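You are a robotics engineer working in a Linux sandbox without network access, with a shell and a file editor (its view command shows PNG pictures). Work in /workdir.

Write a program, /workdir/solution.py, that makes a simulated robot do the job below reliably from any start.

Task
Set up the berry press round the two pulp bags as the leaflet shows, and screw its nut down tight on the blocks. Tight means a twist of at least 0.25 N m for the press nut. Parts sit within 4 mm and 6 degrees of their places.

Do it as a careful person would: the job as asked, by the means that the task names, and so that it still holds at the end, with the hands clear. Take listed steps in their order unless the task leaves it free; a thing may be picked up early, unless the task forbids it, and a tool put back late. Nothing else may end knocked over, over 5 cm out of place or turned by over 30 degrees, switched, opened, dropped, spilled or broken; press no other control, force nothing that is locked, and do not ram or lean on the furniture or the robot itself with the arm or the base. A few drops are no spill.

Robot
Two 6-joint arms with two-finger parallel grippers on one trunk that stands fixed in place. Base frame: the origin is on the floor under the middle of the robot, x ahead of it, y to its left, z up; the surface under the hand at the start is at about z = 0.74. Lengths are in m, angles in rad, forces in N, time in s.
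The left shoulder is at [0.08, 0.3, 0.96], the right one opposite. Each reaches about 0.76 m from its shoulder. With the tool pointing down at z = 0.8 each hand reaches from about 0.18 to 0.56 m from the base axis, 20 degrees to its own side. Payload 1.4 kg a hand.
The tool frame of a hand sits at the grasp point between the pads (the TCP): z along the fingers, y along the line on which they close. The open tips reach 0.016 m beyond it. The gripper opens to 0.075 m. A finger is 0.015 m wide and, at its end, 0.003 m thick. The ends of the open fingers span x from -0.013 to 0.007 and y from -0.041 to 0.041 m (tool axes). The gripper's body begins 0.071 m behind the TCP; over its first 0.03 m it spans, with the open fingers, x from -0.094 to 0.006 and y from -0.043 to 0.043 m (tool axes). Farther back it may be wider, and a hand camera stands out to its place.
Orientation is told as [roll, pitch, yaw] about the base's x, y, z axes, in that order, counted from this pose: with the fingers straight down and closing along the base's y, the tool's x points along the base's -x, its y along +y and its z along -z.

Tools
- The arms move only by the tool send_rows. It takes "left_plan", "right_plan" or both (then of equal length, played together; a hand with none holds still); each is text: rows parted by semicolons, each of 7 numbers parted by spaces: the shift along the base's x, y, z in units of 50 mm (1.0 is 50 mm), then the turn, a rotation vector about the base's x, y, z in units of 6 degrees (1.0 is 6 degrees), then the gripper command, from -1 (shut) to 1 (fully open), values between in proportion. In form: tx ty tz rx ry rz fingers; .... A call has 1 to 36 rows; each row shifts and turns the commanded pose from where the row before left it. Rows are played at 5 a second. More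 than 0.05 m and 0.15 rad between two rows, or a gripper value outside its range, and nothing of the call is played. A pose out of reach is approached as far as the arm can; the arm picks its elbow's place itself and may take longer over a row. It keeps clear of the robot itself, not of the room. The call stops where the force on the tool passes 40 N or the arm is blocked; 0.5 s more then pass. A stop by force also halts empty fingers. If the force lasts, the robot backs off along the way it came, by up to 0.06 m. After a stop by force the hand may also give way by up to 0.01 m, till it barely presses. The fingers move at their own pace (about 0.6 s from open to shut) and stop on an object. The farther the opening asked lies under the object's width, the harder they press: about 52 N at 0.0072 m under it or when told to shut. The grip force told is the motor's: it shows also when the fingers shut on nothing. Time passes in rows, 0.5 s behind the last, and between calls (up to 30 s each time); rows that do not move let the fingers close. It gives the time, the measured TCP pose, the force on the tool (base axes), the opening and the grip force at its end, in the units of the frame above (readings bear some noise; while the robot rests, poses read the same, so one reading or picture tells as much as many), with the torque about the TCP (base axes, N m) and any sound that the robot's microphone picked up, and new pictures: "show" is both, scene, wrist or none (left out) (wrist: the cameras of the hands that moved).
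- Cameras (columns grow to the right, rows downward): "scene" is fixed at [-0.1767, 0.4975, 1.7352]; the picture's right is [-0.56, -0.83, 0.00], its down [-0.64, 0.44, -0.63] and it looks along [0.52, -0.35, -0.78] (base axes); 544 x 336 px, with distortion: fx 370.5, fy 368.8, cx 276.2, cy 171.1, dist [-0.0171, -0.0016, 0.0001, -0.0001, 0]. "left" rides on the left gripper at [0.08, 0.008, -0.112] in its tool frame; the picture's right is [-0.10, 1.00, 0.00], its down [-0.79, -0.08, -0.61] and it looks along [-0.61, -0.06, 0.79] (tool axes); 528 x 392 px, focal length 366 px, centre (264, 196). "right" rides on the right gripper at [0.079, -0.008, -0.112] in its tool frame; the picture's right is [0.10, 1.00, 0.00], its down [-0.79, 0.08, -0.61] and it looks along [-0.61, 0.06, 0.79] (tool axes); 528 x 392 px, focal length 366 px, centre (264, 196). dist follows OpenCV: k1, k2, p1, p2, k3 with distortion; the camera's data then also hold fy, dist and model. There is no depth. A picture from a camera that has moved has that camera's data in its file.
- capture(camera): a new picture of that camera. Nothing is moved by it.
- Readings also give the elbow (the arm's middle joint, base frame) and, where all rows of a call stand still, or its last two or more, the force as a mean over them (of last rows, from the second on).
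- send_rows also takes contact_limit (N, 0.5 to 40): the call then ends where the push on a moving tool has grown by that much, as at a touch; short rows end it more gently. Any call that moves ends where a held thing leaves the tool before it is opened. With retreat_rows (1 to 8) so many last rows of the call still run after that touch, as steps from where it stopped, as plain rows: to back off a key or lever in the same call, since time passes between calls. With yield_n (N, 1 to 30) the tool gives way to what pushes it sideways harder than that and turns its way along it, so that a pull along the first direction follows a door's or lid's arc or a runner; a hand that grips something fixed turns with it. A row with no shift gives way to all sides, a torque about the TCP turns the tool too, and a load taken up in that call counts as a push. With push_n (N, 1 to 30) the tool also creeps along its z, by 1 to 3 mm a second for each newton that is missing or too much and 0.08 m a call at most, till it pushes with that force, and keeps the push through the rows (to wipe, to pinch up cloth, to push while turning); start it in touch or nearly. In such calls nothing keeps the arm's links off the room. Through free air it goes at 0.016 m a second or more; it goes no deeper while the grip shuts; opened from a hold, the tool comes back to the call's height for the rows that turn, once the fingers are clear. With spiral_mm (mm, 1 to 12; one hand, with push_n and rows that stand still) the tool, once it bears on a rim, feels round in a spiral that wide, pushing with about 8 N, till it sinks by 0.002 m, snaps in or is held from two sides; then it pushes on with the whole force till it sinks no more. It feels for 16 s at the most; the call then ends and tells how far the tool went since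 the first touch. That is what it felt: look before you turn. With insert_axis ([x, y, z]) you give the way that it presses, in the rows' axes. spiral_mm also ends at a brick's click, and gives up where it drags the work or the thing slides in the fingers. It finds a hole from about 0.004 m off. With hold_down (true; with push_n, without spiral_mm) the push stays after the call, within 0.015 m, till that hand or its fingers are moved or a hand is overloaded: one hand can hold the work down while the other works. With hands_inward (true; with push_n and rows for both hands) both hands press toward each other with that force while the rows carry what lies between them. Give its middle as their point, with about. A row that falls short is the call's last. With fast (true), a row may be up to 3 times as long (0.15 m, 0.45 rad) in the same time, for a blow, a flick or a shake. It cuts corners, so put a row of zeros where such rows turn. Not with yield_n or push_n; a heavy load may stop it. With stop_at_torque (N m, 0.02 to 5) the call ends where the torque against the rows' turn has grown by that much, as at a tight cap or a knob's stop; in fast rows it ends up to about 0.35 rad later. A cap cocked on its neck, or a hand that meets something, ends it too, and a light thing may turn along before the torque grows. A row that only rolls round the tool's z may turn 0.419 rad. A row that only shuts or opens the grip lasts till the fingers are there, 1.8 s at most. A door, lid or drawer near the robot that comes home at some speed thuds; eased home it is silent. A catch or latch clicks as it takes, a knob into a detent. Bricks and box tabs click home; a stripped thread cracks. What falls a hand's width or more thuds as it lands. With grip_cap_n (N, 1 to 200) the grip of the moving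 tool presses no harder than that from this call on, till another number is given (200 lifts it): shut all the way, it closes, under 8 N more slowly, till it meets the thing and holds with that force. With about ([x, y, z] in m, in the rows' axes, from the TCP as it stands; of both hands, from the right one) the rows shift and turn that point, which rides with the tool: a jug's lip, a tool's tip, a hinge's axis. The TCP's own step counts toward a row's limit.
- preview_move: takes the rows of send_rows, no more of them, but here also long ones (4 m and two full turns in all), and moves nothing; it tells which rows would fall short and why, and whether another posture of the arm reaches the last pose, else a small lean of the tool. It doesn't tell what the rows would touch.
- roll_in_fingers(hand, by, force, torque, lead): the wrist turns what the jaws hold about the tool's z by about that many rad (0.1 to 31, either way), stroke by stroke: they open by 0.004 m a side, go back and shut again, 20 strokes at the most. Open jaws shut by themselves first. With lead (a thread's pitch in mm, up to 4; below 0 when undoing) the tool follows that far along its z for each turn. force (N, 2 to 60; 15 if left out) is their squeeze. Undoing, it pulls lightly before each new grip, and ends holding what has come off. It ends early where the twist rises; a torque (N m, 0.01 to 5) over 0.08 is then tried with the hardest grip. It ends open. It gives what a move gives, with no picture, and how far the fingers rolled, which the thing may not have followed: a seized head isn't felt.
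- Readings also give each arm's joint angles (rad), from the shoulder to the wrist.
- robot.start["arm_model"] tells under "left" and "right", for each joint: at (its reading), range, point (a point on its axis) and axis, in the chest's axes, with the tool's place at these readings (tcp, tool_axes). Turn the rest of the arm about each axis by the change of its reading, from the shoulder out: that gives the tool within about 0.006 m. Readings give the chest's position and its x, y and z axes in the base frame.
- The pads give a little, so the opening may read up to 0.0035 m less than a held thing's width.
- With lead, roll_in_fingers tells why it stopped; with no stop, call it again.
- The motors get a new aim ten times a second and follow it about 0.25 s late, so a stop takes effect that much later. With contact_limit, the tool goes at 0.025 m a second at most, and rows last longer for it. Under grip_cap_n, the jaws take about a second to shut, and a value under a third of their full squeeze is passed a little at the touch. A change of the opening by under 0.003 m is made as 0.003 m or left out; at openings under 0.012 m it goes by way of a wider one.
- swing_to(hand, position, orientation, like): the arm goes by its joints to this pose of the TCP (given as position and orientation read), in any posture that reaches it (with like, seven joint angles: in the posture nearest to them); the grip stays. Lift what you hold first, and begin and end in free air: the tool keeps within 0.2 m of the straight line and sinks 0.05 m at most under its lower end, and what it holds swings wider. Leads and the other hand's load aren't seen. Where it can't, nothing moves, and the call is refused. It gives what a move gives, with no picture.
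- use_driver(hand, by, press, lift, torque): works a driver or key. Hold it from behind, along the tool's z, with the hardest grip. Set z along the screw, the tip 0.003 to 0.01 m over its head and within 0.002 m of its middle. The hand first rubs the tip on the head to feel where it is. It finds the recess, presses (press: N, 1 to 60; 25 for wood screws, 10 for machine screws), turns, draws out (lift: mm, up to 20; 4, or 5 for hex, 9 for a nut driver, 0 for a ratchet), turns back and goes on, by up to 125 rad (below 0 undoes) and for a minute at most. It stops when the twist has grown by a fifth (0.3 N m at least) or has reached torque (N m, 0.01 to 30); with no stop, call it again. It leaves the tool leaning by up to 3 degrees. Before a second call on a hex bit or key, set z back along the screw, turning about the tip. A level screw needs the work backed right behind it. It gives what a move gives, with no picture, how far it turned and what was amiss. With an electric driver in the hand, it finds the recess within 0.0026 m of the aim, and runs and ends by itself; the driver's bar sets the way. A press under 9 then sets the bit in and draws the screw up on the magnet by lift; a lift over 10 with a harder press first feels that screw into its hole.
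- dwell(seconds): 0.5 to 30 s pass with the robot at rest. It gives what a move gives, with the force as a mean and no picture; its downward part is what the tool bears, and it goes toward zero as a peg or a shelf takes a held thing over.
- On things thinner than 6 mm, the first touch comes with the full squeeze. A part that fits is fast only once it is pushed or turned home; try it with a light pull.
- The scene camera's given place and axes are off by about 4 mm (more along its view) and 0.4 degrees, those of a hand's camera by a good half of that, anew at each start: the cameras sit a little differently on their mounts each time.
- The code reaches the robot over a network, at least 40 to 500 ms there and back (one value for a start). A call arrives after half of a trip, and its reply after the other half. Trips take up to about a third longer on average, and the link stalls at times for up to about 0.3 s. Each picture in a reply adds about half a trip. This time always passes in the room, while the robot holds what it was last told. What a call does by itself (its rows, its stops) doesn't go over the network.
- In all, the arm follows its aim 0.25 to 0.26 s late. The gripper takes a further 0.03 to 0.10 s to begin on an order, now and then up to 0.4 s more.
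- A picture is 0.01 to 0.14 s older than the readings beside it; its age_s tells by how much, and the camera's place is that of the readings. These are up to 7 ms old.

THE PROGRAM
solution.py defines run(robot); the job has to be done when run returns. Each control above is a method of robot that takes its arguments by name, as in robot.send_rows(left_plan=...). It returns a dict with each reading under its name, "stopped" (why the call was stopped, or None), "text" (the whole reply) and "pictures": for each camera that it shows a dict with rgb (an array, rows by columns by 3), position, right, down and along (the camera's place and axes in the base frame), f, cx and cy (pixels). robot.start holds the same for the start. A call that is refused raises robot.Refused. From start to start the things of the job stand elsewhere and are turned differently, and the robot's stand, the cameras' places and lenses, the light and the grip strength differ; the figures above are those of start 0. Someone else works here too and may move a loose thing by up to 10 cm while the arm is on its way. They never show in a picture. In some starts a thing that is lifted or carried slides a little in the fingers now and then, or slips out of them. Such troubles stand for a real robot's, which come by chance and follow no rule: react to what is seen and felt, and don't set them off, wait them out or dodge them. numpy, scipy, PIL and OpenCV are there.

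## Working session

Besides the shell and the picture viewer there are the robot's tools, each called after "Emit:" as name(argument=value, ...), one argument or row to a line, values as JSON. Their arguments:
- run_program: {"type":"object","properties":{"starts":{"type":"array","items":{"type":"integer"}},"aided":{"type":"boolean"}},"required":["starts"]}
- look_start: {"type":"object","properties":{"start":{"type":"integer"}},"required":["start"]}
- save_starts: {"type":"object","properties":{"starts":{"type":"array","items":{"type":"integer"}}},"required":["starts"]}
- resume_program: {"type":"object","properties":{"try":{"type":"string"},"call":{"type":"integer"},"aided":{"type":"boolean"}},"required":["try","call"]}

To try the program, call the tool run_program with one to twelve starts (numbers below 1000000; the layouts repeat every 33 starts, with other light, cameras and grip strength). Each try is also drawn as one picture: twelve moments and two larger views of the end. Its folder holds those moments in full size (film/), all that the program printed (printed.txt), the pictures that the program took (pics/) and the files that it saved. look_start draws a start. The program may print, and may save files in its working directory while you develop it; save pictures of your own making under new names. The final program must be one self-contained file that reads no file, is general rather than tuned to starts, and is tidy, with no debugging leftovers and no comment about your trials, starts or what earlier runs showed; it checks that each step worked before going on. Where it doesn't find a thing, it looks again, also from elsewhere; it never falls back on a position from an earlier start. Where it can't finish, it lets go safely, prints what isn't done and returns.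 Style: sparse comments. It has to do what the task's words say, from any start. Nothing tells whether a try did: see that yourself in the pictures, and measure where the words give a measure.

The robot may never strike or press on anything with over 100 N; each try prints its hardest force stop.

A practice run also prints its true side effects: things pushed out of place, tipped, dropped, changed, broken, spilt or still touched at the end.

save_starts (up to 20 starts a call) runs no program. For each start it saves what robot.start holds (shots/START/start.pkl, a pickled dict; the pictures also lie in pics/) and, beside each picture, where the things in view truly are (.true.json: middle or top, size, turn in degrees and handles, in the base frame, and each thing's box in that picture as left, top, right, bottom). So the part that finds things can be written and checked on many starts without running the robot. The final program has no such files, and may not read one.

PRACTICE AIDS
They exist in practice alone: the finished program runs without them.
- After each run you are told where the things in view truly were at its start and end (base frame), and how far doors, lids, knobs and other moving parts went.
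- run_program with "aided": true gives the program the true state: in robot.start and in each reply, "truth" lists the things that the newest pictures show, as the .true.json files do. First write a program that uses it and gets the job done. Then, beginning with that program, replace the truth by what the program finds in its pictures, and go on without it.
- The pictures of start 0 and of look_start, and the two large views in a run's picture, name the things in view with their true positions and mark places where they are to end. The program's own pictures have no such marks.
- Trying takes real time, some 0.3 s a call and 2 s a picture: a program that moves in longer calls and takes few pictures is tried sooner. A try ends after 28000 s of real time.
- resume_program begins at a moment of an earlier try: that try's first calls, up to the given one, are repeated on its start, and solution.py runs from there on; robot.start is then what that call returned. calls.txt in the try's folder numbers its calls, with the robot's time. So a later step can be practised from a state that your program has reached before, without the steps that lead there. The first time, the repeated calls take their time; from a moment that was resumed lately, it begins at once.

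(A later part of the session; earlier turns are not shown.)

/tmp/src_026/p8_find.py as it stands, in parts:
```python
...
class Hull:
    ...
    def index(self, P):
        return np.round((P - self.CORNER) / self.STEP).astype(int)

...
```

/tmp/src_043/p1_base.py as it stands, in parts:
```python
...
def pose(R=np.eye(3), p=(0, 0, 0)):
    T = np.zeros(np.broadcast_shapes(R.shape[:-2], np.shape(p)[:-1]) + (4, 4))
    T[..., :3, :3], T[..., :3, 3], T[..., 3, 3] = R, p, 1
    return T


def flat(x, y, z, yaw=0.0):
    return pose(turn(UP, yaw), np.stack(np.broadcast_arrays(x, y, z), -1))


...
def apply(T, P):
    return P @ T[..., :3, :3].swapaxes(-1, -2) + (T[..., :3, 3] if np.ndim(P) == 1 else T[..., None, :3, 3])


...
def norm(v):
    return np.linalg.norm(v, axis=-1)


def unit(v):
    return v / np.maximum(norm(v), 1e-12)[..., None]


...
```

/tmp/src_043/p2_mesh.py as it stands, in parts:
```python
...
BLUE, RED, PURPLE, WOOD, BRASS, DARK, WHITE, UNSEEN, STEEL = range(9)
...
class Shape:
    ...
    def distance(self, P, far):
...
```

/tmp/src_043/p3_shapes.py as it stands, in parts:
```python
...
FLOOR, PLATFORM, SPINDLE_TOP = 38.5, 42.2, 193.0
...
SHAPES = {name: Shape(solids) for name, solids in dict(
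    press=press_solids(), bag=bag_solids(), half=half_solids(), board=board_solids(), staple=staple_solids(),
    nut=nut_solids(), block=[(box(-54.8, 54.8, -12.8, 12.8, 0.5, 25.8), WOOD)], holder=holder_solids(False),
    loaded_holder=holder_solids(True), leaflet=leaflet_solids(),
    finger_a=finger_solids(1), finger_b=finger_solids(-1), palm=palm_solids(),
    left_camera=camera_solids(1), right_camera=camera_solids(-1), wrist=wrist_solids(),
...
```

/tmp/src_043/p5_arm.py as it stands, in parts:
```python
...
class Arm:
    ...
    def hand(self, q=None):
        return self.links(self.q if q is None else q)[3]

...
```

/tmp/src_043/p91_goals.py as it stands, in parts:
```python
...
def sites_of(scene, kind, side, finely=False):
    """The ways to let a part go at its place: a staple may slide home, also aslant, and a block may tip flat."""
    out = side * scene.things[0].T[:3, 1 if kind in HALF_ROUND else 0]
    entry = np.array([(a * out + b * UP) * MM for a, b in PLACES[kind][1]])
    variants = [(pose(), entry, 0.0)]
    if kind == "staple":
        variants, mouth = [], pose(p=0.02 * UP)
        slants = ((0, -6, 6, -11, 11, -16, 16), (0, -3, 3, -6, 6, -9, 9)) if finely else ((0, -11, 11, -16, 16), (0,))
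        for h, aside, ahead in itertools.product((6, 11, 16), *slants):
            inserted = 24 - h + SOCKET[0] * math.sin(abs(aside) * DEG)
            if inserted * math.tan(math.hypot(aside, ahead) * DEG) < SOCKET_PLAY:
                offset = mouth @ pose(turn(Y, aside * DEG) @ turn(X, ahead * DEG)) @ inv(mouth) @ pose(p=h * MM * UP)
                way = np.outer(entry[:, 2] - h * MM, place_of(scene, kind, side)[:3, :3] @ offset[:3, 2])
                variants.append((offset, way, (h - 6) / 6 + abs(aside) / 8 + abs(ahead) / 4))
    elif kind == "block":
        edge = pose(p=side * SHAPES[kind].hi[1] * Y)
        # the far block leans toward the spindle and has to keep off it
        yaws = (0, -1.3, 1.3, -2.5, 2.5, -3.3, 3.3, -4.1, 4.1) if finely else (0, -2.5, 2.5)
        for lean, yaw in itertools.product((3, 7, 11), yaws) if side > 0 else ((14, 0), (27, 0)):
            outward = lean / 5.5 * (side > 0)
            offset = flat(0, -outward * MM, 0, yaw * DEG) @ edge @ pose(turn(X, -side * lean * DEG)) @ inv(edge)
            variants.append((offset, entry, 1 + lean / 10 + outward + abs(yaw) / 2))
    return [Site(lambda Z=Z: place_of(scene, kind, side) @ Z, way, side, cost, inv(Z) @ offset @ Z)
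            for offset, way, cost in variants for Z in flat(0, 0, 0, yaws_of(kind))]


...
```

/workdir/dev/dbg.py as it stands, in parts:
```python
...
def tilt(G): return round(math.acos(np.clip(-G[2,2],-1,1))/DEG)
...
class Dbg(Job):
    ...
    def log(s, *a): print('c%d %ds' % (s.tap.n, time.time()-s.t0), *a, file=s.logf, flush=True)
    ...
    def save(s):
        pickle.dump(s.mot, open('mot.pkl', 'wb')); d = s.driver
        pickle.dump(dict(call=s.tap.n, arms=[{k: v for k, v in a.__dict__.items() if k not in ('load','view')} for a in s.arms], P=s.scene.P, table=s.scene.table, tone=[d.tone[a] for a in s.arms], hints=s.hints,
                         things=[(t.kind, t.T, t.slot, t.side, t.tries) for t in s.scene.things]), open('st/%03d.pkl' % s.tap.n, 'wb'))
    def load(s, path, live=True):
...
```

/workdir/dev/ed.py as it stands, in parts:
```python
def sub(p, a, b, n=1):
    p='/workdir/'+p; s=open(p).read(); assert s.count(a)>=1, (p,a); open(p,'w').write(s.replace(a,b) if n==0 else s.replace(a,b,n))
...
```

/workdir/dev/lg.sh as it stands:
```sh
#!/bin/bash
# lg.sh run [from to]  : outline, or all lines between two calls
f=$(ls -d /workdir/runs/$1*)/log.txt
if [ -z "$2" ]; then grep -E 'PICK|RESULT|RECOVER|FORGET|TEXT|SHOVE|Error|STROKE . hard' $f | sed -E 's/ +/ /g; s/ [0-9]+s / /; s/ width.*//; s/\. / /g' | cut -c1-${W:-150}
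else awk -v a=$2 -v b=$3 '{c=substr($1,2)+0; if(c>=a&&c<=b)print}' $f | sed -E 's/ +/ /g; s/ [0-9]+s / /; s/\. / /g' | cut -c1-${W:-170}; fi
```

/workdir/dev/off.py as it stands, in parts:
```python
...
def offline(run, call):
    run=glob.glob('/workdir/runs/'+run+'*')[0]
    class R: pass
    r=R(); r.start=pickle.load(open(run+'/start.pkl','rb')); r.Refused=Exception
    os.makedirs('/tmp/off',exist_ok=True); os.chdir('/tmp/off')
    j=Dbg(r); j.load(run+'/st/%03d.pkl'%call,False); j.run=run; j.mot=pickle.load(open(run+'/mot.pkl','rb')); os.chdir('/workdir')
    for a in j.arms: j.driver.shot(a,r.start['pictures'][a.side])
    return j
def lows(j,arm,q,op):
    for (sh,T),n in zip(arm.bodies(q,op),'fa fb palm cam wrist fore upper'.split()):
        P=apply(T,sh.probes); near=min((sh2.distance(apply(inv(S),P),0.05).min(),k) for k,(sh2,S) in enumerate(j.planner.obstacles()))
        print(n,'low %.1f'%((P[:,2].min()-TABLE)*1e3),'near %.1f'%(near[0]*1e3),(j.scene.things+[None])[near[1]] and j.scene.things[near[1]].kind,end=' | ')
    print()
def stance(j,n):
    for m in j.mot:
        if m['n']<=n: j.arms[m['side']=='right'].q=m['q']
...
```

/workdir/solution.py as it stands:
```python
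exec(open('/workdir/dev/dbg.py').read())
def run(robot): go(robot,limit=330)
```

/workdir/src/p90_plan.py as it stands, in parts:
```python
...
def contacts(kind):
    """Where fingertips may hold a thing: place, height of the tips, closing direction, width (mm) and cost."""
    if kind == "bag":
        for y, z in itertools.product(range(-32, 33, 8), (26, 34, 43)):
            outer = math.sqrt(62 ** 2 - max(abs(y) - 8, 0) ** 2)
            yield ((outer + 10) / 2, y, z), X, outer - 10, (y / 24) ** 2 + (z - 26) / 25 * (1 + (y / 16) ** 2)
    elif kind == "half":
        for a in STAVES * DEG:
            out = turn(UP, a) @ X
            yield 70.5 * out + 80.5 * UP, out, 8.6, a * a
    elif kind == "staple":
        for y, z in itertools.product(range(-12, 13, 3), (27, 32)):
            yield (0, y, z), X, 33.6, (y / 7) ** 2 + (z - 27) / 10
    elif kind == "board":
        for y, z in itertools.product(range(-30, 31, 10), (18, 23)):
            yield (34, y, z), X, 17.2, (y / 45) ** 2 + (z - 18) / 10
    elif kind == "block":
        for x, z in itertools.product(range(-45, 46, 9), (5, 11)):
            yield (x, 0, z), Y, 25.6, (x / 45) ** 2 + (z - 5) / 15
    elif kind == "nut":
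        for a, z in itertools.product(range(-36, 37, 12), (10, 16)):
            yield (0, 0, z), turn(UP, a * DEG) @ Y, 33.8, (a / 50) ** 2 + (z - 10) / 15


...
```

```bash
cd /workdir && cp /tmp/final_043.py solution.py; W=140 dev/lg.sh 044_start238 6 82 | grep -v "^c[0-9]* trial" | head -110
```

```text
c7 move l 1 [-0.9 1.0 -0.1|-0.0 0.1 0.1] F [-4 -2 -2.] op 0.0
c8 move r 1 [0.1 -0.6 0.2|0.1 0.3 -0.3] F [1 1 0.] op 0.0
c15 move l 1 [0.1 -0.6 -1.2|-0.2 -0.1 -0.4] F [-3 -1 0.] op 0.0
c16 move l 1 [-1.1 0.2 -0.5|-0.3 0.2 0.0] F [-3 -5 -3.] op 0.0
c17 move l 1 [1.2 0.9 -0.9|0.2 0.0 0.0] F [4 1 3.] op 0.0
c18 move r 1 [-1.7 0.9 -0.6|0.3 0.4 -0.4] F [-3 2 -3.] op 0.0
c18 TEXT TUMBLED staple [0.3 0.53 0.878] 2 0.45
c19 move l 1 [-0.4 -1.4 2.3|-0.2 -0.4 0.0] F [-0 1 2.] op 0.0
c20 move l 1 [-1.6 1.1 -0.1|-0.0 0.5 -0.1] F [-1 3 -2.] op 0.0
c21 move l 1 [0.5 1.3 -0.2|-0.0 0.2 0.3] F [4 1 2.] op 0.0
c22 move r 1 [0.0 -1.3 -0.9|0.2 -0.2 0.1] F [-0 0 1.] op 0.0
c23 move r 1 [0.8 1.5 1.0|0.3 -0.4 0.2] F [-2 -3 -1.] op 0.0
c24 move r 1 [-1.7 0.2 -0.2|0.2 0.3 0.1] F [-1 1 -3.] op 0.0
c24 FOUND [ 0.18 -0.675 0.895 0.54 ] press(442,-68,836 y0 l0) leaflet(703,168,873 y-89 l0) bag(433,-255,771 y39 l0) bag(489,96,771 y-30 l0) 
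c24 PICK bag(433,-255,771 y39 l0) left grip [35 26 42.] tilt 49 width 49.9
c25 move l 2 [-2.2 -0.1 0.3|0.0 0.3 0.1] F [-5 9 1.] op 70.0
c25 see l bag n101 e0.71 c0.89 [-0.1 0.2 0.0|-0.0 0.0 0.2] 
c26 move l 4 [-0.8 0.6 -2.1|-0.1 0.3 -0.0] F [-2 4 -1.] op 70.0
c27 move l 4 [-2.4 -0.9 1.3|-0.1 0.4 -0.3] F [-3 4 2.] op 70.0
c27 see l bag n148 e0.66 c0.89 [-0.9 0.5 0.0|-0.0 0.0 -0.2] 
c28 move l 4 [0.2 0.5 -0.3|0.0 -0.0 0.0] F [ 4 -6 -2.] op 70.0
c30 move l 4 [0.3 -0.2 -1.6|0.1 0.0 -0.0] F [ 0 -2 -7.] op 50.4
c30 see l bag n140 e0.77 c0.89 [-0.7 -0.5 -0.3|0.1 -0.1 -0.2] 
c30 PUT bag 1 [ 0.446 -0.068 0.785] cost 0.0
c31 move l 8 [-2.3 -1.3 2.7|-0.0 -0.1 -0.5] F [-0 -0 -0.] op 50.4
c31 see l bag n140 e0.68 c0.86 [-0.1 -0.1 -0.1|0.0 -0.0 -0.1] 
c31 see l bag n142 e0.67 c0.86 [-0.1 -0.1 -0.1|0.0 0.0 -0.1] 
c32 move r 1 [0.9 1.4 -0.5|0.1 0.1 -0.0] F [-7 0 -1.] op 0.0
c33 see lr bag n218 e0.71 c0.87 [-0.6 0.1 0.4|-0.2 -0.1 -0.2] 
c33 see lr bag n218 e0.71 c0.87 [-0.9 0.2 0.7|-0.3 -0.2 -0.3] 
c34 move l 4 [1.0 -0.3 2.6|-0.4 -0.3 0.2] F [-3 4 3.] op 50.4
c35 see lr bag n226 e0.70 c0.85 [0.2 -0.0 -0.2|0.0 0.1 0.0] 
c35 see lr bag n226 e0.69 c0.85 [0.3 -0.0 -0.4|0.0 0.1 0.0] 
c36 move l 4 [1.0 -1.0 2.7|-0.3 -0.3 0.1] F [-8 9 1.] op 50.4
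c37 move l 4 [0.8 -0.9 2.1|-0.1 -0.3 0.2] F [-7 5 2.] op 50.4
c38 move l 4 [1.0 -0.8 2.0|-0.2 -0.4 0.1] F [-6 1 3.] op 50.4
c39 move l 4 [3.8 -0.3 7.7|-0.6 -2.4 1.7] F [-17 9 13.] op 50.4
c40 see lr bag n230 e0.68 c0.84 [0.1 -0.0 -0.3|0.0 -0.1 0.0] 
c40 see lr bag n230 e0.67 c0.84 [0.2 -0.1 -0.9|0.1 -0.3 0.1] 
c41 move l 4 [1.8 -2.8 2.2|-0.7 -1.0 0.2] F [-8 0 2.] op 50.4
c42 see lr bag n228 e0.68 c0.85 [0.2 -0.0 -0.1|0.0 0.0 -0.0] 
c42 see lr bag n228 e0.68 c0.85 [0.4 -0.1 -0.3|0.1 0.1 -0.0] 
c43 move l 4 [-0.2 -2.0 0.9|-0.3 -0.0 -0.2] F [-12 5 3.] op 50.4
c44 move l 4 [-0.2 -1.7 0.7|-0.2 -0.0 -0.1] F [-9 1 4.] op 50.4
c45 move l 4 [-0.1 -1.6 0.9|-0.2 -0.0 -0.2] F [-8 -2 3.] op 50.4
c46 move l 4 [2.9 0.4 7.8|-0.1 -2.4 1.7] F [-19 8 14.] op 50.4
c47 see lr bag n228 e0.67 c0.84 [0.0 -0.0 -0.2|0.0 -0.1 0.0] 
c47 see lr bag n228 e0.67 c0.85 [0.0 -0.0 -0.6|0.1 -0.2 0.0] 
c48 move l 4 [0.4 -2.9 1.9|-0.7 -0.6 -0.3] F [-8 -3 3.] op 50.4
c49 see lr bag n231 e0.68 c0.85 [0.1 -0.0 0.0|-0.0 0.1 0.0] 
c49 see lr bag n231 e0.67 c0.85 [0.3 -0.0 0.1|-0.0 0.2 0.0] 
c50 move l 4 [-0.2 -1.9 0.7|-0.3 -0.0 -0.3] F [-13 3 4.] op 50.4
c51 move l 4 [-0.7 -1.4 0.8|-0.0 0.3 -0.2] F [-14 5 5.] op 50.4
c52 move l 4 [0.2 -2.2 0.3|-0.5 -0.3 -0.3] F [-10 -1 6.] op 50.4
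c53 move l 4 [2.5 1.4 8.0|0.0 -1.8 1.1] F [-23 8 16.] op 50.4
c54 see lr bag n230 e0.68 c0.85 [0.1 -0.0 -0.2|0.0 -0.1 0.0] 
c54 see lr bag n232 e0.68 c0.85 [0.1 -0.1 -0.7|0.1 -0.2 0.0] 
c55 move l 4 [0.3 -2.2 2.2|-0.3 -0.4 -0.2] F [-12 -1 5.] op 50.4
c56 see lr bag n229 e0.68 c0.84 [0.1 -0.0 0.1|-0.0 0.1 -0.0] 
c56 see lr bag n230 e0.68 c0.85 [0.3 -0.1 0.2|0.0 0.2 -0.0] 
c56 RECOVER the bag doesn't go down
c57 move l 4 [0.3 -0.2 0.2|-0.1 -0.1 0.1] F [ 4 -5 -5.] op 50.4
c57 PUT bag None [0.361 0.073 0.74 ] cost 0.0
c58 move l 8 [-1.5 2.2 -1.6|0.4 0.4 0.2] F [ 0 -0 -0.] op 50.4
c58 see l bag n143 e0.72 c0.89 [-0.1 0.0 0.1|0.0 -0.0 -0.0] 
c58 see l bag n144 e0.72 c0.90 [-0.2 0.0 0.5|0.0 0.2 0.0] 
c59 move r 2 [-0.0 -1.2 -1.1|-0.3 0.2 -0.2] F [4 2 1.] op 0.0
c60 see lr bag n241 e0.72 c0.90 [-0.2 0.0 0.5|-0.0 0.2 -0.1] 
c61 move l 4 [-1.3 0.1 -0.4|0.0 0.4 -0.2] F [ 3 -2 -5.] op 50.4
c62 see lr bag n243 e0.72 c0.90 [-0.2 0.0 0.3|-0.0 0.0 -0.0] 
c62 see lr bag n247 e0.71 c0.90 [-0.4 0.1 0.7|-0.1 0.2 -0.1] 
c63 move l 4 [-0.6 1.2 -0.7|0.2 0.4 0.1] F [ 3 -1 -4.] op 50.4
c64 move l 4 [-0.1 0.9 -0.3|-0.1 0.1 0.1] F [ 2 -1 -2.] op 50.4
c65 move l 4 [0.9 -0.1 0.7|-0.2 -0.1 0.1] F [-1 1 -2.] op 50.4
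c66 see lr bag n172 e0.67 c0.86 [-0.4 0.0 0.3|-0.0 -0.1 -0.0] 
c66 see lr bag n171 e0.67 c0.86 [-1.2 0.1 1.0|-0.2 -0.3 -0.1] 
c67 move l 4 [0.6 -0.9 0.9|-0.2 -0.3 -0.1] F [-0 1 -4.] op 50.4
c68 move l 4 [0.7 -0.9 1.0|-0.2 -0.3 -0.1] F [ 0 1 -4.] op 50.4
c69 move l 4 [1.8 -0.1 0.7|-0.2 -0.1 0.1] F [-0 -1 -5.] op 50.4
c69 let go [0.0 0.0 0.9|-0.2 -0.1 0.0]
c70 move l 1 [-1.4 0.6 -0.9|0.2 0.3 0.1] F [ 1 -1 1.] op 50.4
c72 move l 4 [-0.9 -1.4 1.0|-0.2 -0.3 -0.3] F [ 1 0 -4.] op 59.4
c73 see lr bag n191 e0.73 c0.89 [-0.6 -0.2 0.2|0.3 -0.2 0.3] 
c73 RESULT bag [1.5 -0.4 0.2|0.3 -0.2 0.5] stop
c74 move l 4 [0.2 -0.6 0.8|-0.1 -0.2 -0.2] F [ 2 -1 -2.] op 59.4
c74 SURVEY
c75 move l 1 [-0.1 1.9 0.2|0.3 0.2 0.0] F [ 0 -1 -3.] op 0.0
c76 move r 1 [-0.5 0.3 -0.9|-0.2 -0.0 -0.1] F [ 1 0 -1.] op 0.0
c82 FOUND [ 0.18 -0.675 0.895 0.54 ] press(442,-68,836 y0 l0) leaflet(703,169,873 y-89 l0) bag(383,102,771 y54 l0) bag(490,96,771 y-30 l0) h
c82 Traceback (most recent call last):
```

```bash
cd /workdir && export OMP_NUM_THREADS=1 OPENBLAS_NUM_THREADS=1 && cat > dev/t34.py <<'EOF'
exec(open('/workdir/dev/off.py').read())
for run,call,ns,side in eval(sys.argv[1]):
    j=offline(run,call); arm=j.arms[side]
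    for n in ns:
        stance(j,n); m=[m for m in j.mot if m['n']==n][0]; print(n,np.round(arm.q,2),np.round(arm.hand()[:3,3],3),'F',m['F'],'M',m['M']); lows(j,arm,arm.q,0.0504)
EOF
python3 dev/t34.py "[('044_start238',24,(38,39,46,53),0)]"; python3 dev/ov.py 044_start238 2 1.5 all 47r 47r! 47l 47l!; sed -n 76,98p src/p3_shapes.py
```

```text
38 [-0.93  0.59  1.79  0.13  0.89 -0.7 ] [ 0.421 -0.029  0.839] F [-5.07, 0.69, 3.86] M [-0.32, -0.44, -0.17]
fa low 82.7 near 28.2 press | fb low 82.6 near 8.7 press | palm low 140.2 near 25.0 press | cam low 99.1 near 50.0 press | wrist low 229.8 near 50.0 press | fore low 273.9 near 50.0 press | upper low 168.1 near 18.3 None | 
39 [-0.94  0.61  1.79  0.09  0.85 -0.72] [ 0.423 -0.032  0.834] F [-17.74, 9.87, 12.01] M [-1.15, -1.67, -0.58]
fa low 78.5 near 25.8 press | fb low 78.8 near 4.6 press | palm low 133.8 near 22.4 press | cam low 89.8 near 50.0 press | wrist low 222.7 near 50.0 press | fore low 266.2 near 50.0 press | upper low 167.8 near 17.9 None | 
46 [-0.94  0.61  1.78  0.11  0.84 -0.72] [ 0.424 -0.03   0.834] F [-18.68, 8.26, 14.33] M [-1.11, -1.87, -0.73]
fa low 78.6 near 25.6 press | fb low 78.3 near 5.5 press | palm low 133.6 near 21.5 press | cam low 89.8 near 50.0 press | wrist low 222.3 near 50.0 press | fore low 266.6 near 50.0 press | upper low 167.8 near 17.8 None | 
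53 [-0.94  0.61  1.79  0.11  0.86 -0.71] [ 0.424 -0.029  0.834] F [-22.7, 7.33, 15.94] M [-1.14, -2.22, -0.87]
fa low 78.3 near 26.0 press | fb low 77.8 near 6.9 press | palm low 134.0 near 20.6 press | cam low 91.3 near 50.0 press | wrist low 223.1 near 50.0 press | fore low 267.5 near 50.0 press | upper low 167.8 near 17.9 None | 
def finger_solids(sign):
    rings = [(16, 7.5, -3, 0.2, 2), (6, 7.5, -12, 0, 4), (-12, 7.5, -25, 0.5, 7), (-40, 8, -52, 2.5, 18),
             (-53, 8.5, -74, 3.6, 23), (-62, 8.5, -92, 3.8, 23)]
    yield np.array([[(a, c, z), (a, d, z), (b, d, z), (b, c, z)] for z, a, b, c, d in rings]) * (1, sign, 1), DARK
    yield box(-92, 9, -36, 24, -72, -60) * (1, sign, 1), UNSEEN


def palm_solids():
    yield box(-94, 6, -44, 44, -88, -71), UNSEEN
    yield box(-92, -70, -16, 16, -112, -88), UNSEEN
    yield moved(lathe([(30, -192), (30, -88)], 12), (-44, 0, 0)), UNSEEN


def camera_solids(sign):
    yield moved(box(-16, 80, -4, 4, -126, -118), degrees=(0, 0, sign * 5)), UNSEEN
    yield moved(moved(box(-11, 11, -11, 11, -11, 11), degrees=(0, -37.7, 0)), (88, 0, -122), (0, 0, sign * 5.7)), UNSEEN


def wrist_solids():
    yield moved(lathe([(33, 30), (33, 90)], 12), degrees=(0, 90, 0)), UNSEEN
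    yield box(-35, 50, -38, 38, 30, 105), UNSEEN
```

View /workdir/v/a.png

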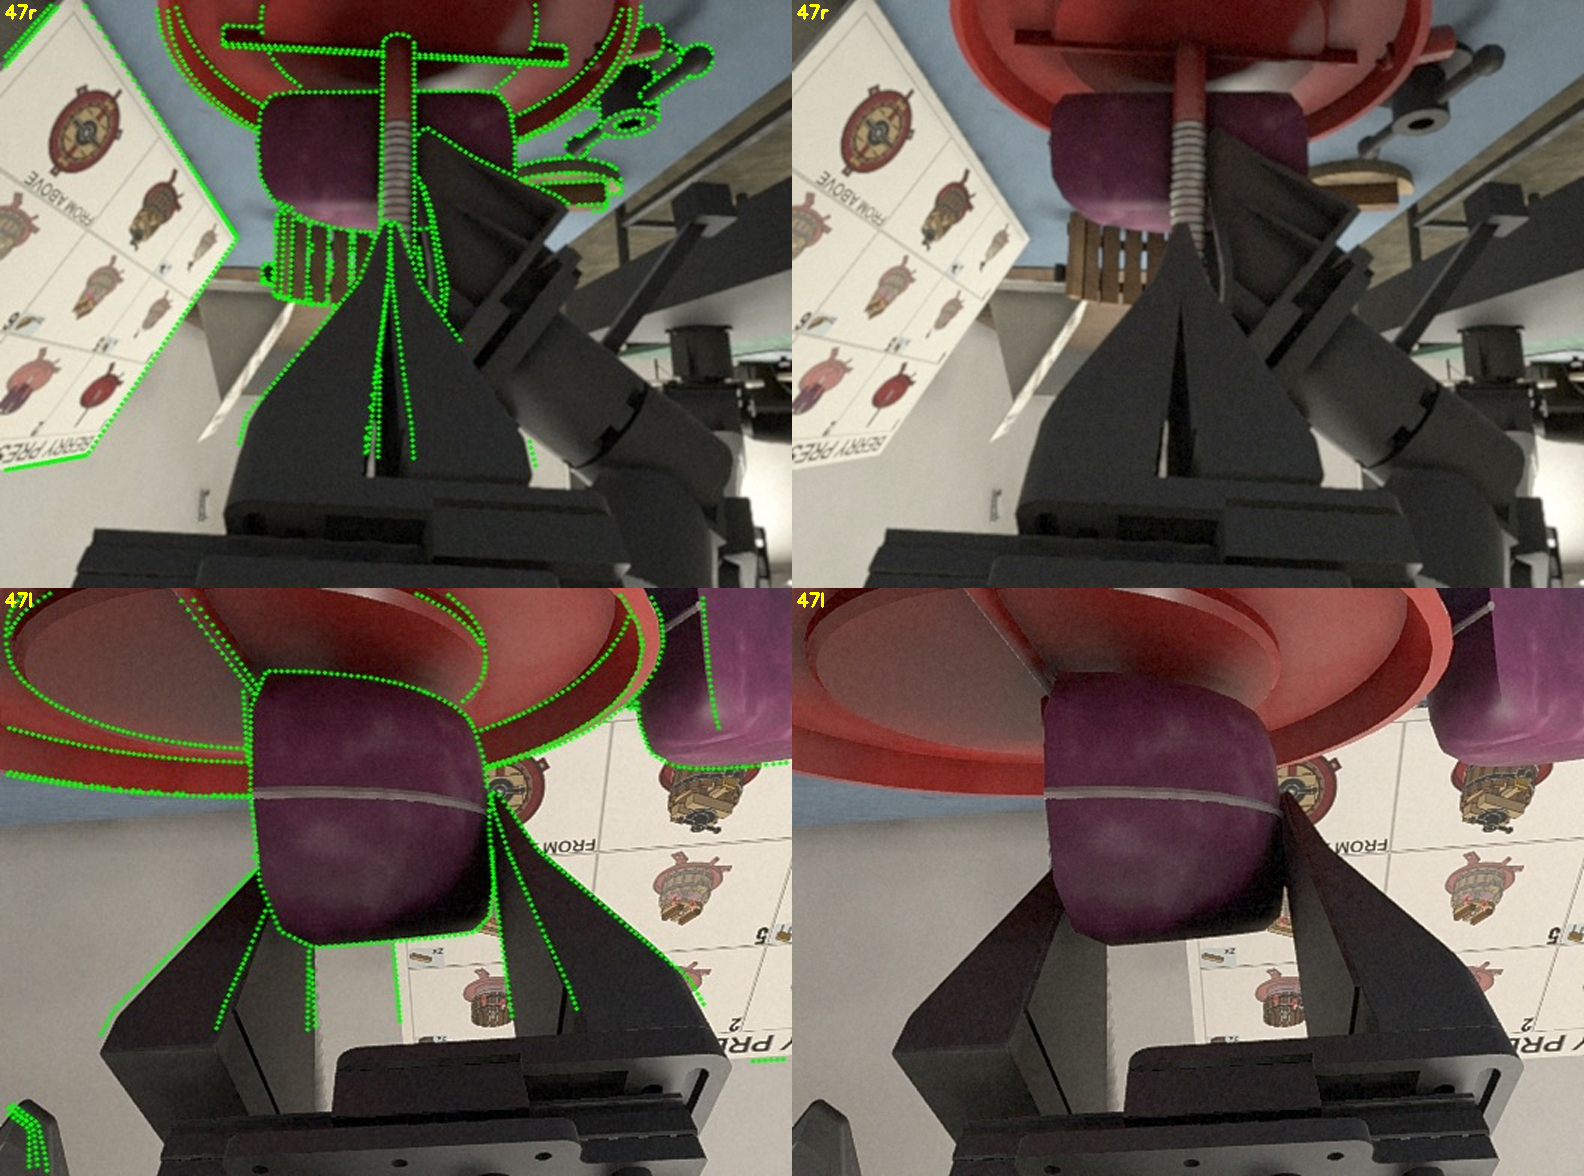

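```bash
cd /workdir && export OMP_NUM_THREADS=1 OPENBLAS_NUM_THREADS=1 && grep -n "SPINDLE_TOP" src/p3_shapes.py | head -2; grep -l "bag doesn't go down\|hand is blocked" runs/*/log.txt; cat > dev/t35.py <<'EOF'
exec(open('/workdir/dev/off.py').read())
import re
np.set_printoptions(suppress=True,linewidth=200)
for path in sorted(glob.glob('/workdir/runs/0[2-4]*/log.txt')):
    run=path.split('/')[3]
    if int(run[:3])<33 or not os.path.exists('/workdir/runs/'+run+'/mot.pkl'): continue
    mot=pickle.load(open('/workdir/runs/'+run+'/mot.pkl','rb'))
    sts=sorted(int(os.path.basename(p)[:-4]) for p in glob.glob('/workdir/runs/'+run+'/st/[0-9]*.pkl'))
    hits=[m for m in mot if m['load']=='bag' and norm(np.array(m['M']))>1.0 and norm(np.array(m['F']))>14]
    last=None
    for m in hits[:6]:
        st=min([s for s in sts if s>=m['n']] or [sts[-1]])
        try:
            if st!=last: j=offline(run,st); last=st
        except Exception as e: continue
        arm=j.arms[m['side']=='right']; H=arm.hand(m['q']); P=j.scene.things[0].T
        F,M=np.array(m['F']),np.array(m['M']); r=np.cross(F,M)/(F@F); L=H[:3,3]+r+np.linspace(-0.15,0.15,301)[:,None]*unit(F)
        Lp=apply(inv(P),L); k=norm(Lp[:,:2]).argmin()
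        zs=np.linspace(0.1,SPINDLE_TOP*MM,40); ax=apply(P,zs[:,None]*UP); out=[]
        for name,s in (('finger_a',1),('finger_b',-1)):
            A=apply(inv(H@pose(p=s*0.0252*Y)),ax); d=SHAPES[name].distance(A[None],0.05)[0]
            out.append((d.min(),name[-1],np.round(A[d.argmin()]*1e3*(1,s,1)),np.round(A[-1]*1e3*(1,s,1)),np.round(zs[d.argmin()]*1e3)))
        o=min(out,key=lambda o:o[0])
        print(run,m['n'],m['side'][0],'line off %.0f z%.0f'%(norm(Lp[k,:2])*1e3,Lp[k,2]*1e3),'gap %.1f'%(o[0]*1e3-7.5),*o[1:],'F tool',np.round(H[:3,:3].T@F*(1,1 if o[1]=='a' else -1,1)))
EOF
timeout 500 python3 dev/t35.py
```

```text
6:FLOOR, PLATFORM, SPINDLE_TOP = 38.5, 42.2, 193.0
23:    yield lathe([(7.5, PLATFORM), (7.5, SPINDLE_TOP - 4), (5.6, SPINDLE_TOP)], 16), STEEL
runs/024_start27/log.txt
runs/033_start215/log.txt
runs/034_start221/log.txt
runs/035_start101/log.txt
runs/036_start142/log.txt
runs/036_start158/log.txt
runs/037_start155/log.txt
runs/044_start238/log.txt
034_start221 74 l line off 12 z192 gap 6.6 a [-84.   7. -42.] [-84.   7. -42.] 193.0 F tool [ -0.  -5. -13.]
036_start142 125 r line off 6 z164 gap 8.4 a [-96.   8. -45.] [-96.   8. -45.] 193.0 F tool [  5. -10. -15.]
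036_start142 131 r line off 1 z172 gap 8.2 a [-94.  10. -45.] [-94.  10. -45.] 193.0 F tool [  2.  -8. -16.]
036_start142 135 r line off 8 z162 gap 8.8 a [-93.  10. -44.] [-93.  10. -44.] 193.0 F tool [  3.  -9. -16.]
036_start154 132 l line off 7 z162 gap 8.9 b [-22.  14.  15.] [-95.   9. -43.] 100.0 F tool [  1.  -9. -14.]
036_start154 141 l line off 3 z161 gap 9.7 b [-25.  11.  15.] [-97.   8. -43.] 100.0 F tool [  5. -11. -14.]
036_start154 142 l line off 6 z163 gap 9.7 b [-25.  11.  15.] [-97.   7. -43.] 100.0 F tool [  3.  -9. -12.]
036_start158 31 r line off 4 z187 gap 7.5 b [-86.   6. -42.] [-86.   6. -42.] 193.0 F tool [  3.  -1. -15.]
036_start159 188 r line off 5 z157 gap 8.6 a [-97.   7. -45.] [-97.   7. -45.] 193.0 F tool [  6. -11. -16.]
036_start159 193 r line off 11 z172 gap 8.5 a [-96.   7. -45.] [-96.   7. -45.] 193.0 F tool [  3.  -7. -13.]
036_start159 196 r line off 10 z208 gap 8.1 a [-96.   7. -45.] [-96.   7. -45.] 193.0 F tool [  3.  -5. -13.]
036_start159 197 r line off 6 z175 gap 7.8 a [-97.   7. -45.] [-97.   7. -45.] 193.0 F tool [  8. -13. -23.]
037_start151 49 l line off 2 z172 gap 5.9 b [-18.  12.  15.] [-87.  11. -43.] 102.0 F tool [  6. -10. -17.]
037_start151 50 l line off 1 z172 gap 6.0 b [-17.  12.  16.] [-88.  12. -44.] 100.0 F tool [  2.  -7. -17.]
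044_start238 39 l line off 6 z171 gap 4.3 b [-18.  11.  14.] [-91.  11. -44.] 100.0 F tool [  1. -11. -21.]
044_start238 46 l line off 6 z175 gap 4.8 b [-18.  12.  13.] [-91.  12. -45.] 100.0 F tool [  0.  -9. -23.]
044_start238 51 l line off 1 z171 gap 7.5 b [-90.  12. -44.] [-90.  12. -44.] 193.0 F tool [  5.  -5. -13.]
044_start238 53 l line off 4 z175 gap 6.0 b [-19.  13.  13.] [-91.  13. -46.] 100.0 F tool [  2.  -8. -27.]
044_start238 55 l line off 4 z196 gap 7.2 b [-90.  13. -44.] [-90.  13. -44.] 193.0 F tool [  5.   1. -13.]
```

```bash
cd /workdir && export OMP_NUM_THREADS=1 OPENBLAS_NUM_THREADS=1 && cat > dev/t36.py <<'EOF'
exec(open('/workdir/dev/off.py').read())
import re
import matplotlib; matplotlib.use('Agg'); import matplotlib.pyplot as plt
pts=[]
for path in sorted(glob.glob('/workdir/runs/0[3-4]*/log.txt')):
    run=path.split('/')[3]
    if int(run[:3])<34 or not os.path.exists('/workdir/runs/'+run+'/mot.pkl'): continue
    mot=pickle.load(open('/workdir/runs/'+run+'/mot.pkl','rb'))
    ops={int(a):float(b) for a,b in re.findall(r'c(\d+) \d+s +move .* op ([\d.]+)',open(path).read())}
    sts=sorted(int(os.path.basename(p)[:-4]) for p in glob.glob('/workdir/runs/'+run+'/st/[0-9]*.pkl'))
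    try: j=offline(run,sts[0])
    except Exception as e: continue
    last=None
    for m in mot:
        if m['n'] not in ops or m['n']<sts[0]: continue
        st=min([s for s in sts if s>=m['n']] or [sts[-1]])
        if st!=last: j.load('/workdir/runs/'+run+'/st/%03d.pkl'%st,False); last=st
        if not j.scene.things: continue
        arm=j.arms[m['side']=='right']; H=arm.hand(m['q']); top=apply(j.scene.things[0].T,SPINDLE_TOP*MM*UP)
        for s in (1,-1):
            a=apply(inv(H@pose(p=s*ops[m['n']]/2*MM*Y)),top)*1e3*(1,s,1)
            if -125<a[0]<-30 and -8<a[1]<35 and -70<a[2]<-20:
                pts.append((*a,norm(np.array(m['M'])),(H[:3,:3].T@np.array(m['F']))[2],tilt(H),m['load']=='bag'))
P=np.array(pts); np.save('/tmp/pts.npy',P); print(len(P))
f,ax=plt.subplots(1,2,figsize=(14,6))
c=ax[0].scatter(P[:,0],P[:,2],c=P[:,3],vmin=0,vmax=1.5,cmap='jet',s=14); ax[0].plot([-25,-52,-74,-92,-92],[-12,-40,-53,-62,-72],'k'); ax[0].set_xlim(-125,-30); ax[0].set_ylim(-72,-20); plt.colorbar(c)
k=P[:,0]<-78; ax[1].scatter(P[k,1],P[k,2],c=P[k,3],vmin=0,vmax=1.5,cmap='jet',s=14)
plt.savefig('/workdir/v/a.png',dpi=80)
EOF
timeout 550 python3 dev/t36.py 2>&1 | tail -3
```

```text
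    import matplotlib; matplotlib.use('Agg'); import matplotlib.pyplot as plt
    ^^^^^^^^^^^^^^^^^
ModuleNotFoundError: No module named 'matplotlib'
```

```bash
cd /workdir && export OMP_NUM_THREADS=1 OPENBLAS_NUM_THREADS=1 && python3 - <<'EOF'
s=open('dev/t36.py').read()
s=s.replace("import matplotlib; matplotlib.use('Agg'); import matplotlib.pyplot as plt\n","")
s=s[:s.index("f,ax=plt")]+'''
img=np.full((560,1500,3),255,np.uint8)
uv=lambda x,z:(int((x+125)*10),int((-20-z)*10))
for z in range(-70,-19,10): cv2.line(img,(0,uv(0,z)[1]),(1500,uv(0,z)[1]),(220,220,220)); cv2.putText(img,str(z),(2,uv(0,z)[1]+12),0,0.45,(0,0,0))
for x in range(-120,-29,10): cv2.line(img,(uv(x,0)[0],0),(uv(x,0)[0],560),(220,220,220)); cv2.putText(img,str(x),(uv(x,0)[0],550),0,0.45,(0,0,0))
for y in range(-5,36,5): cv2.putText(img,str(y),(1050+y*12,550),0,0.45,(0,0,0))
cv2.polylines(img,[np.array([uv(*p) for p in ((-25,-12),(-52,-40),(-74,-53),(-92,-62),(-92,-72))])],False,(0,0,0))
for p in P[np.argsort(P[:,3])]:
    c=tuple(int(v) for v in cv2.applyColorMap(np.uint8([[min(p[3]/1.5,1)*255]]),cv2.COLORMAP_JET)[0,0])
    cv2.circle(img,uv(p[0],p[2]),4,c,-1)
    if p[0]<-78: cv2.circle(img,(int(1050+p[1]*12),uv(0,p[2])[1]),4,c,-1)
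cv2.imwrite('/workdir/v/a.png',img)
'''
open('dev/t36.py','w').write(s)
EOF
timeout 550 python3 dev/t36.py 2>&1 | tail -3
```

```text
547
```

View /workdir/v/a.png

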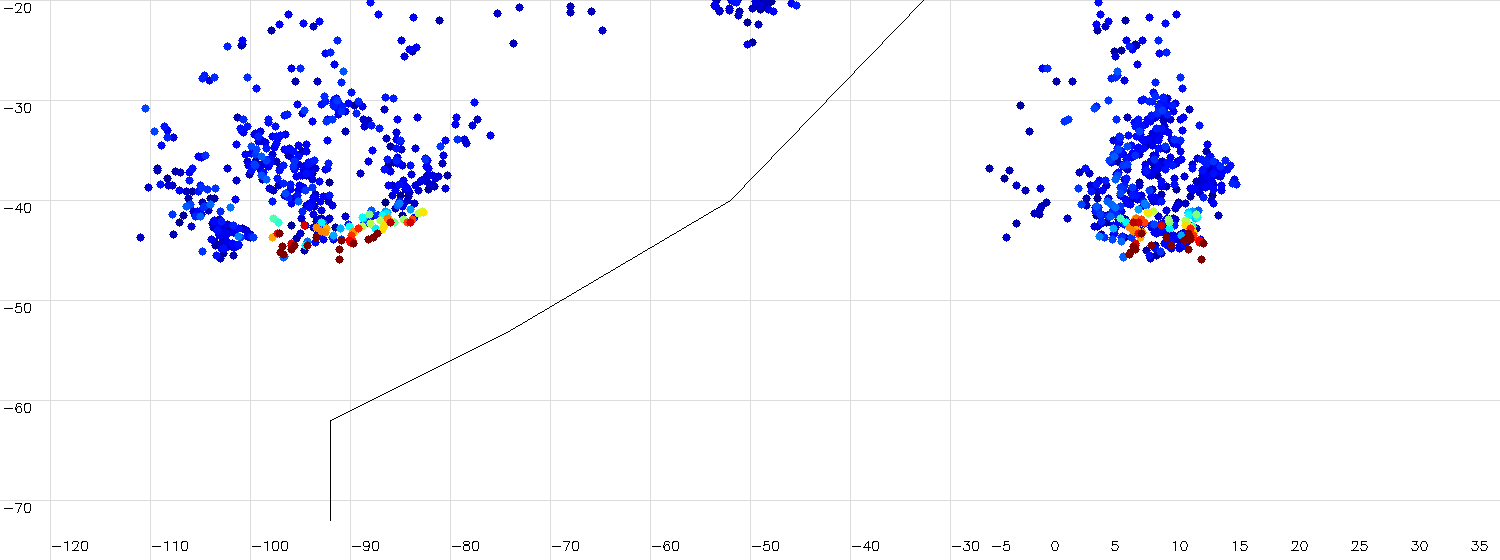

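```bash
cd /workdir && export OMP_NUM_THREADS=1 OPENBLAS_NUM_THREADS=1 && rm -rf /tmp/src_044 && cp -r src /tmp/src_044 && sed -n 1,18p src/p3_shapes.py; sed -n '/^class Shape/,/def cloud/p' src/p2_mesh.py | head -70; cat > /tmp/e6.py <<'EOF'
exec(open('/workdir/dev/ed.py').read())
sub('src/p3_shapes.py','''    rings = [(16, 7.5, -3, 0.2, 2), (6, 7.5, -12, 0, 4), (-12, 7.5, -25, 0.5, 7), (-40, 8, -52, 2.5, 18),
             (-53, 8.5, -74, 3.6, 23), (-62, 8.5, -92, 3.8, 23)]
    yield np.array([[(a, c, z), (a, d, z), (b, d, z), (b, c, z)] for z, a, b, c, d in rings]) * (1, sign, 1), DARK
''','''    blade = [(16, 7.5, -3, 0.2, 2), (6, 7.5, -12, 0, 4), (-12, 7.5, -25, 0.5, 7), (-40, 8, -52, 2.5, 18),
             (-53, 8.5, -74, 3.6, 23), (-62, 8.5, -92, 3.8, 23)]
    heel = [(-41, -45, -55, 4, 15), (-49, -45, -92, 4, 15), (-62, -45, -92, 4, 22)]
    for rings, colour in ((blade, DARK), (heel, UNSEEN)):
        yield np.array([[(a, c, z), (a, d, z), (b, d, z), (b, c, z)] for z, a, b, c, d in rings]) * (1, sign, 1), colour
''')
sub('src/p91_goals.py','''    if kind == "staple":
        variants, mouth''','''    if kind == "bag":
        variants += [(pose(p=h * MM * UP), entry - h * MM * UP, h / 3) for h in (3, 6)]
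    elif kind == "staple":
        variants, mouth''')
sub('src/p91_goals.py','''a staple may slide home, also aslant, and a block may tip flat."""''','''a bag may settle, a staple slide home, also aslant, and a block tip flat."""''')
EOF
python3 /tmp/e6.py; (KINDS="bag" timeout 500 python3 dev/t4.py 6 0 2 4 7 11 12 > /tmp/a.txt 2>&1 &  KINDS="bag" timeout 500 python3 dev/t4.py 6 20 26 31 32 1 9 > /tmp/b.txt 2>&1; wait); cat /tmp/a.txt /tmp/b.txt
```

```text
# ---------------------------------------------------------------- the things (mm)
# Half-round parts have their origin at the middle of their circle and bulge toward +x.

FLOOR, PLATFORM, SPINDLE_TOP = 38.5, 42.2, 193.0
BLOCK_HEIGHT, HANDLE_HEIGHT = 26.0, 26.2
SOCKET = np.array([11.5, 83.2, 79.5])
STAVES = (np.arange(8) - 3.5) * 22.0
SEATS = (-33, 33)
CORNERS = [(x, y, *(0, 0.6)[::k * x * y]) for x, y in ((1, 1), (-1, 1), (-1, -1), (1, -1)) for k in (1, -1)]


def segment(radius, chord, z):
    a = np.linspace(-1, 1, 17) * math.acos(chord / radius)
    return np.c_[radius * np.cos(a), radius * np.sin(a), np.full(17, z)]


class Shape:
    """A mesh made of solids; each solid is a stack of closed rings (in mm) and a material."""

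    def __init__(self, solids):
        verts, quads, edges, owner, stuff, first = [], [], [], [], [], [0]
        for k, (rings, material) in enumerate(solids):
            rings = np.concatenate([rings[:1] * 0 + rings[0].mean(0), rings, rings[:1] * 0 + rings[-1].mean(0)]) * MM
            m, n = rings.shape[:2]
            v = np.arange(m * n).reshape(m, n)
            w = np.roll(v, -1, 1)
            q = np.stack([v[:-1], w[:-1], w[1:], v[1:]], -1).reshape(-1, 4)
            P = rings.reshape(-1, 3)[q]
            if (np.cross(P[:, 2] - P[:, 0], P[:, 3] - P[:, 1]) * P.mean(1)).sum() < 0:
                q = q[:, ::-1]
            f = v[:-1] + first[-1]
            v0 = sum(map(len, verts))
            edges += [np.stack([v[1:-1] + v0, w[1:-1] + v0, f[:-1], f[1:]], -1).reshape(-1, 4),
                      np.stack([v[1:-2] + v0, v[2:-1] + v0, f[1:-1], np.roll(f, 1, 1)[1:-1]], -1).reshape(-1, 4)]
            verts.append(rings.reshape(-1, 3))
            quads.append(q + v0)
            owner += [k] * len(q)
            stuff += [material] * len(q)
            first.append(first[-1] + len(q))
        self.verts, self.quads, self.edges = np.vstack(verts), np.vstack(quads), np.vstack(edges)
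        self.owner, self.stuff, self.first = np.array(owner), np.array(stuff), first
        P = self.verts[self.quads]
        self.cross = np.cross(P[:, 2] - P[:, 0], P[:, 3] - P[:, 1])
        self.normals, self.middles = unit(self.cross), P.mean(1)
        self.sharp = (self.normals[self.edges[:, 2]] * self.normals[self.edges[:, 3]]).sum(1) < 0.6
        self.lo, self.hi = self.verts.min(0), self.verts.max(0)
        self.centre = (self.lo + self.hi) / 2
        self.radius = norm(self.verts - self.centre).max()
        self.balance = 0.75 * np.average(self.middles, 0, (self.cross * self.middles).sum(1))
        self.clouds, self.tree = {}, None
        corners = self.verts[self.edges[self.sharp, :2]]
        step = max(4 * MM, self.radius / 16)
        line = np.vstack([np.linspace(a, b, int(3 * norm(b - a) / step) + 2) for a, b in corners])
        line = line[np.unique(np.floor(line / step), axis=0, return_index=True)[1]]
        self.probes = np.vstack([line, self.cloud(self.radius / 5)[0]])

    def cloud(self, step):
0 [0.49 0.03] bag~R35(3,0) bagL56(3,0) bag~L28(4,0) bagR56(3,2) 22s
2 [ 0.59 -0.02] bagL56(3,0) bag~R7(0,0) bagL49(4,1) 8s
4 [ 0.49 -0.07] bagR56(3,0) bag~L21(1,0) bagR49(4,1) 13s
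7 [ 0.44 -0.07] bagL56(4,1) bag~L7(0,0) bagR56(3,2) 17s
11 [0.54 0.03] bagL49(4,1) bag~R21(0,0) bagL56(3,2) 11s
12 [ 0.49 -0.12] bagL56(3,0) DRAGr(-98,-98,tilt36,turn0,10s) bag~R28(1,0) bagR56(3,2) 24s
20 [0.49 0.03] bagL49(4,1) bagR49(5,1) 10s
26 [ 0.54 -0.07] bag~L14(1,0) bagR56(3,0) PUSHr(89,-32,tilt54,turn-50,120s) bag+1.0R49(6,2) 255s
31 [ 0.54 -0.07] bagL56(3,0) bag~R28(3,0) bagL56(3,2) 10s
32 [0.54 0.13] bagR56(3,0) bagL56(3,2) 6s
1 [ 0.49 -0.02] bagL49(4,1) bagR56(5,1) 8s
9 [0.49 0.03] bag~R0(0,0) bagR56(3,0) bag~L14(0,0) bagL56(3,2) 23s
```

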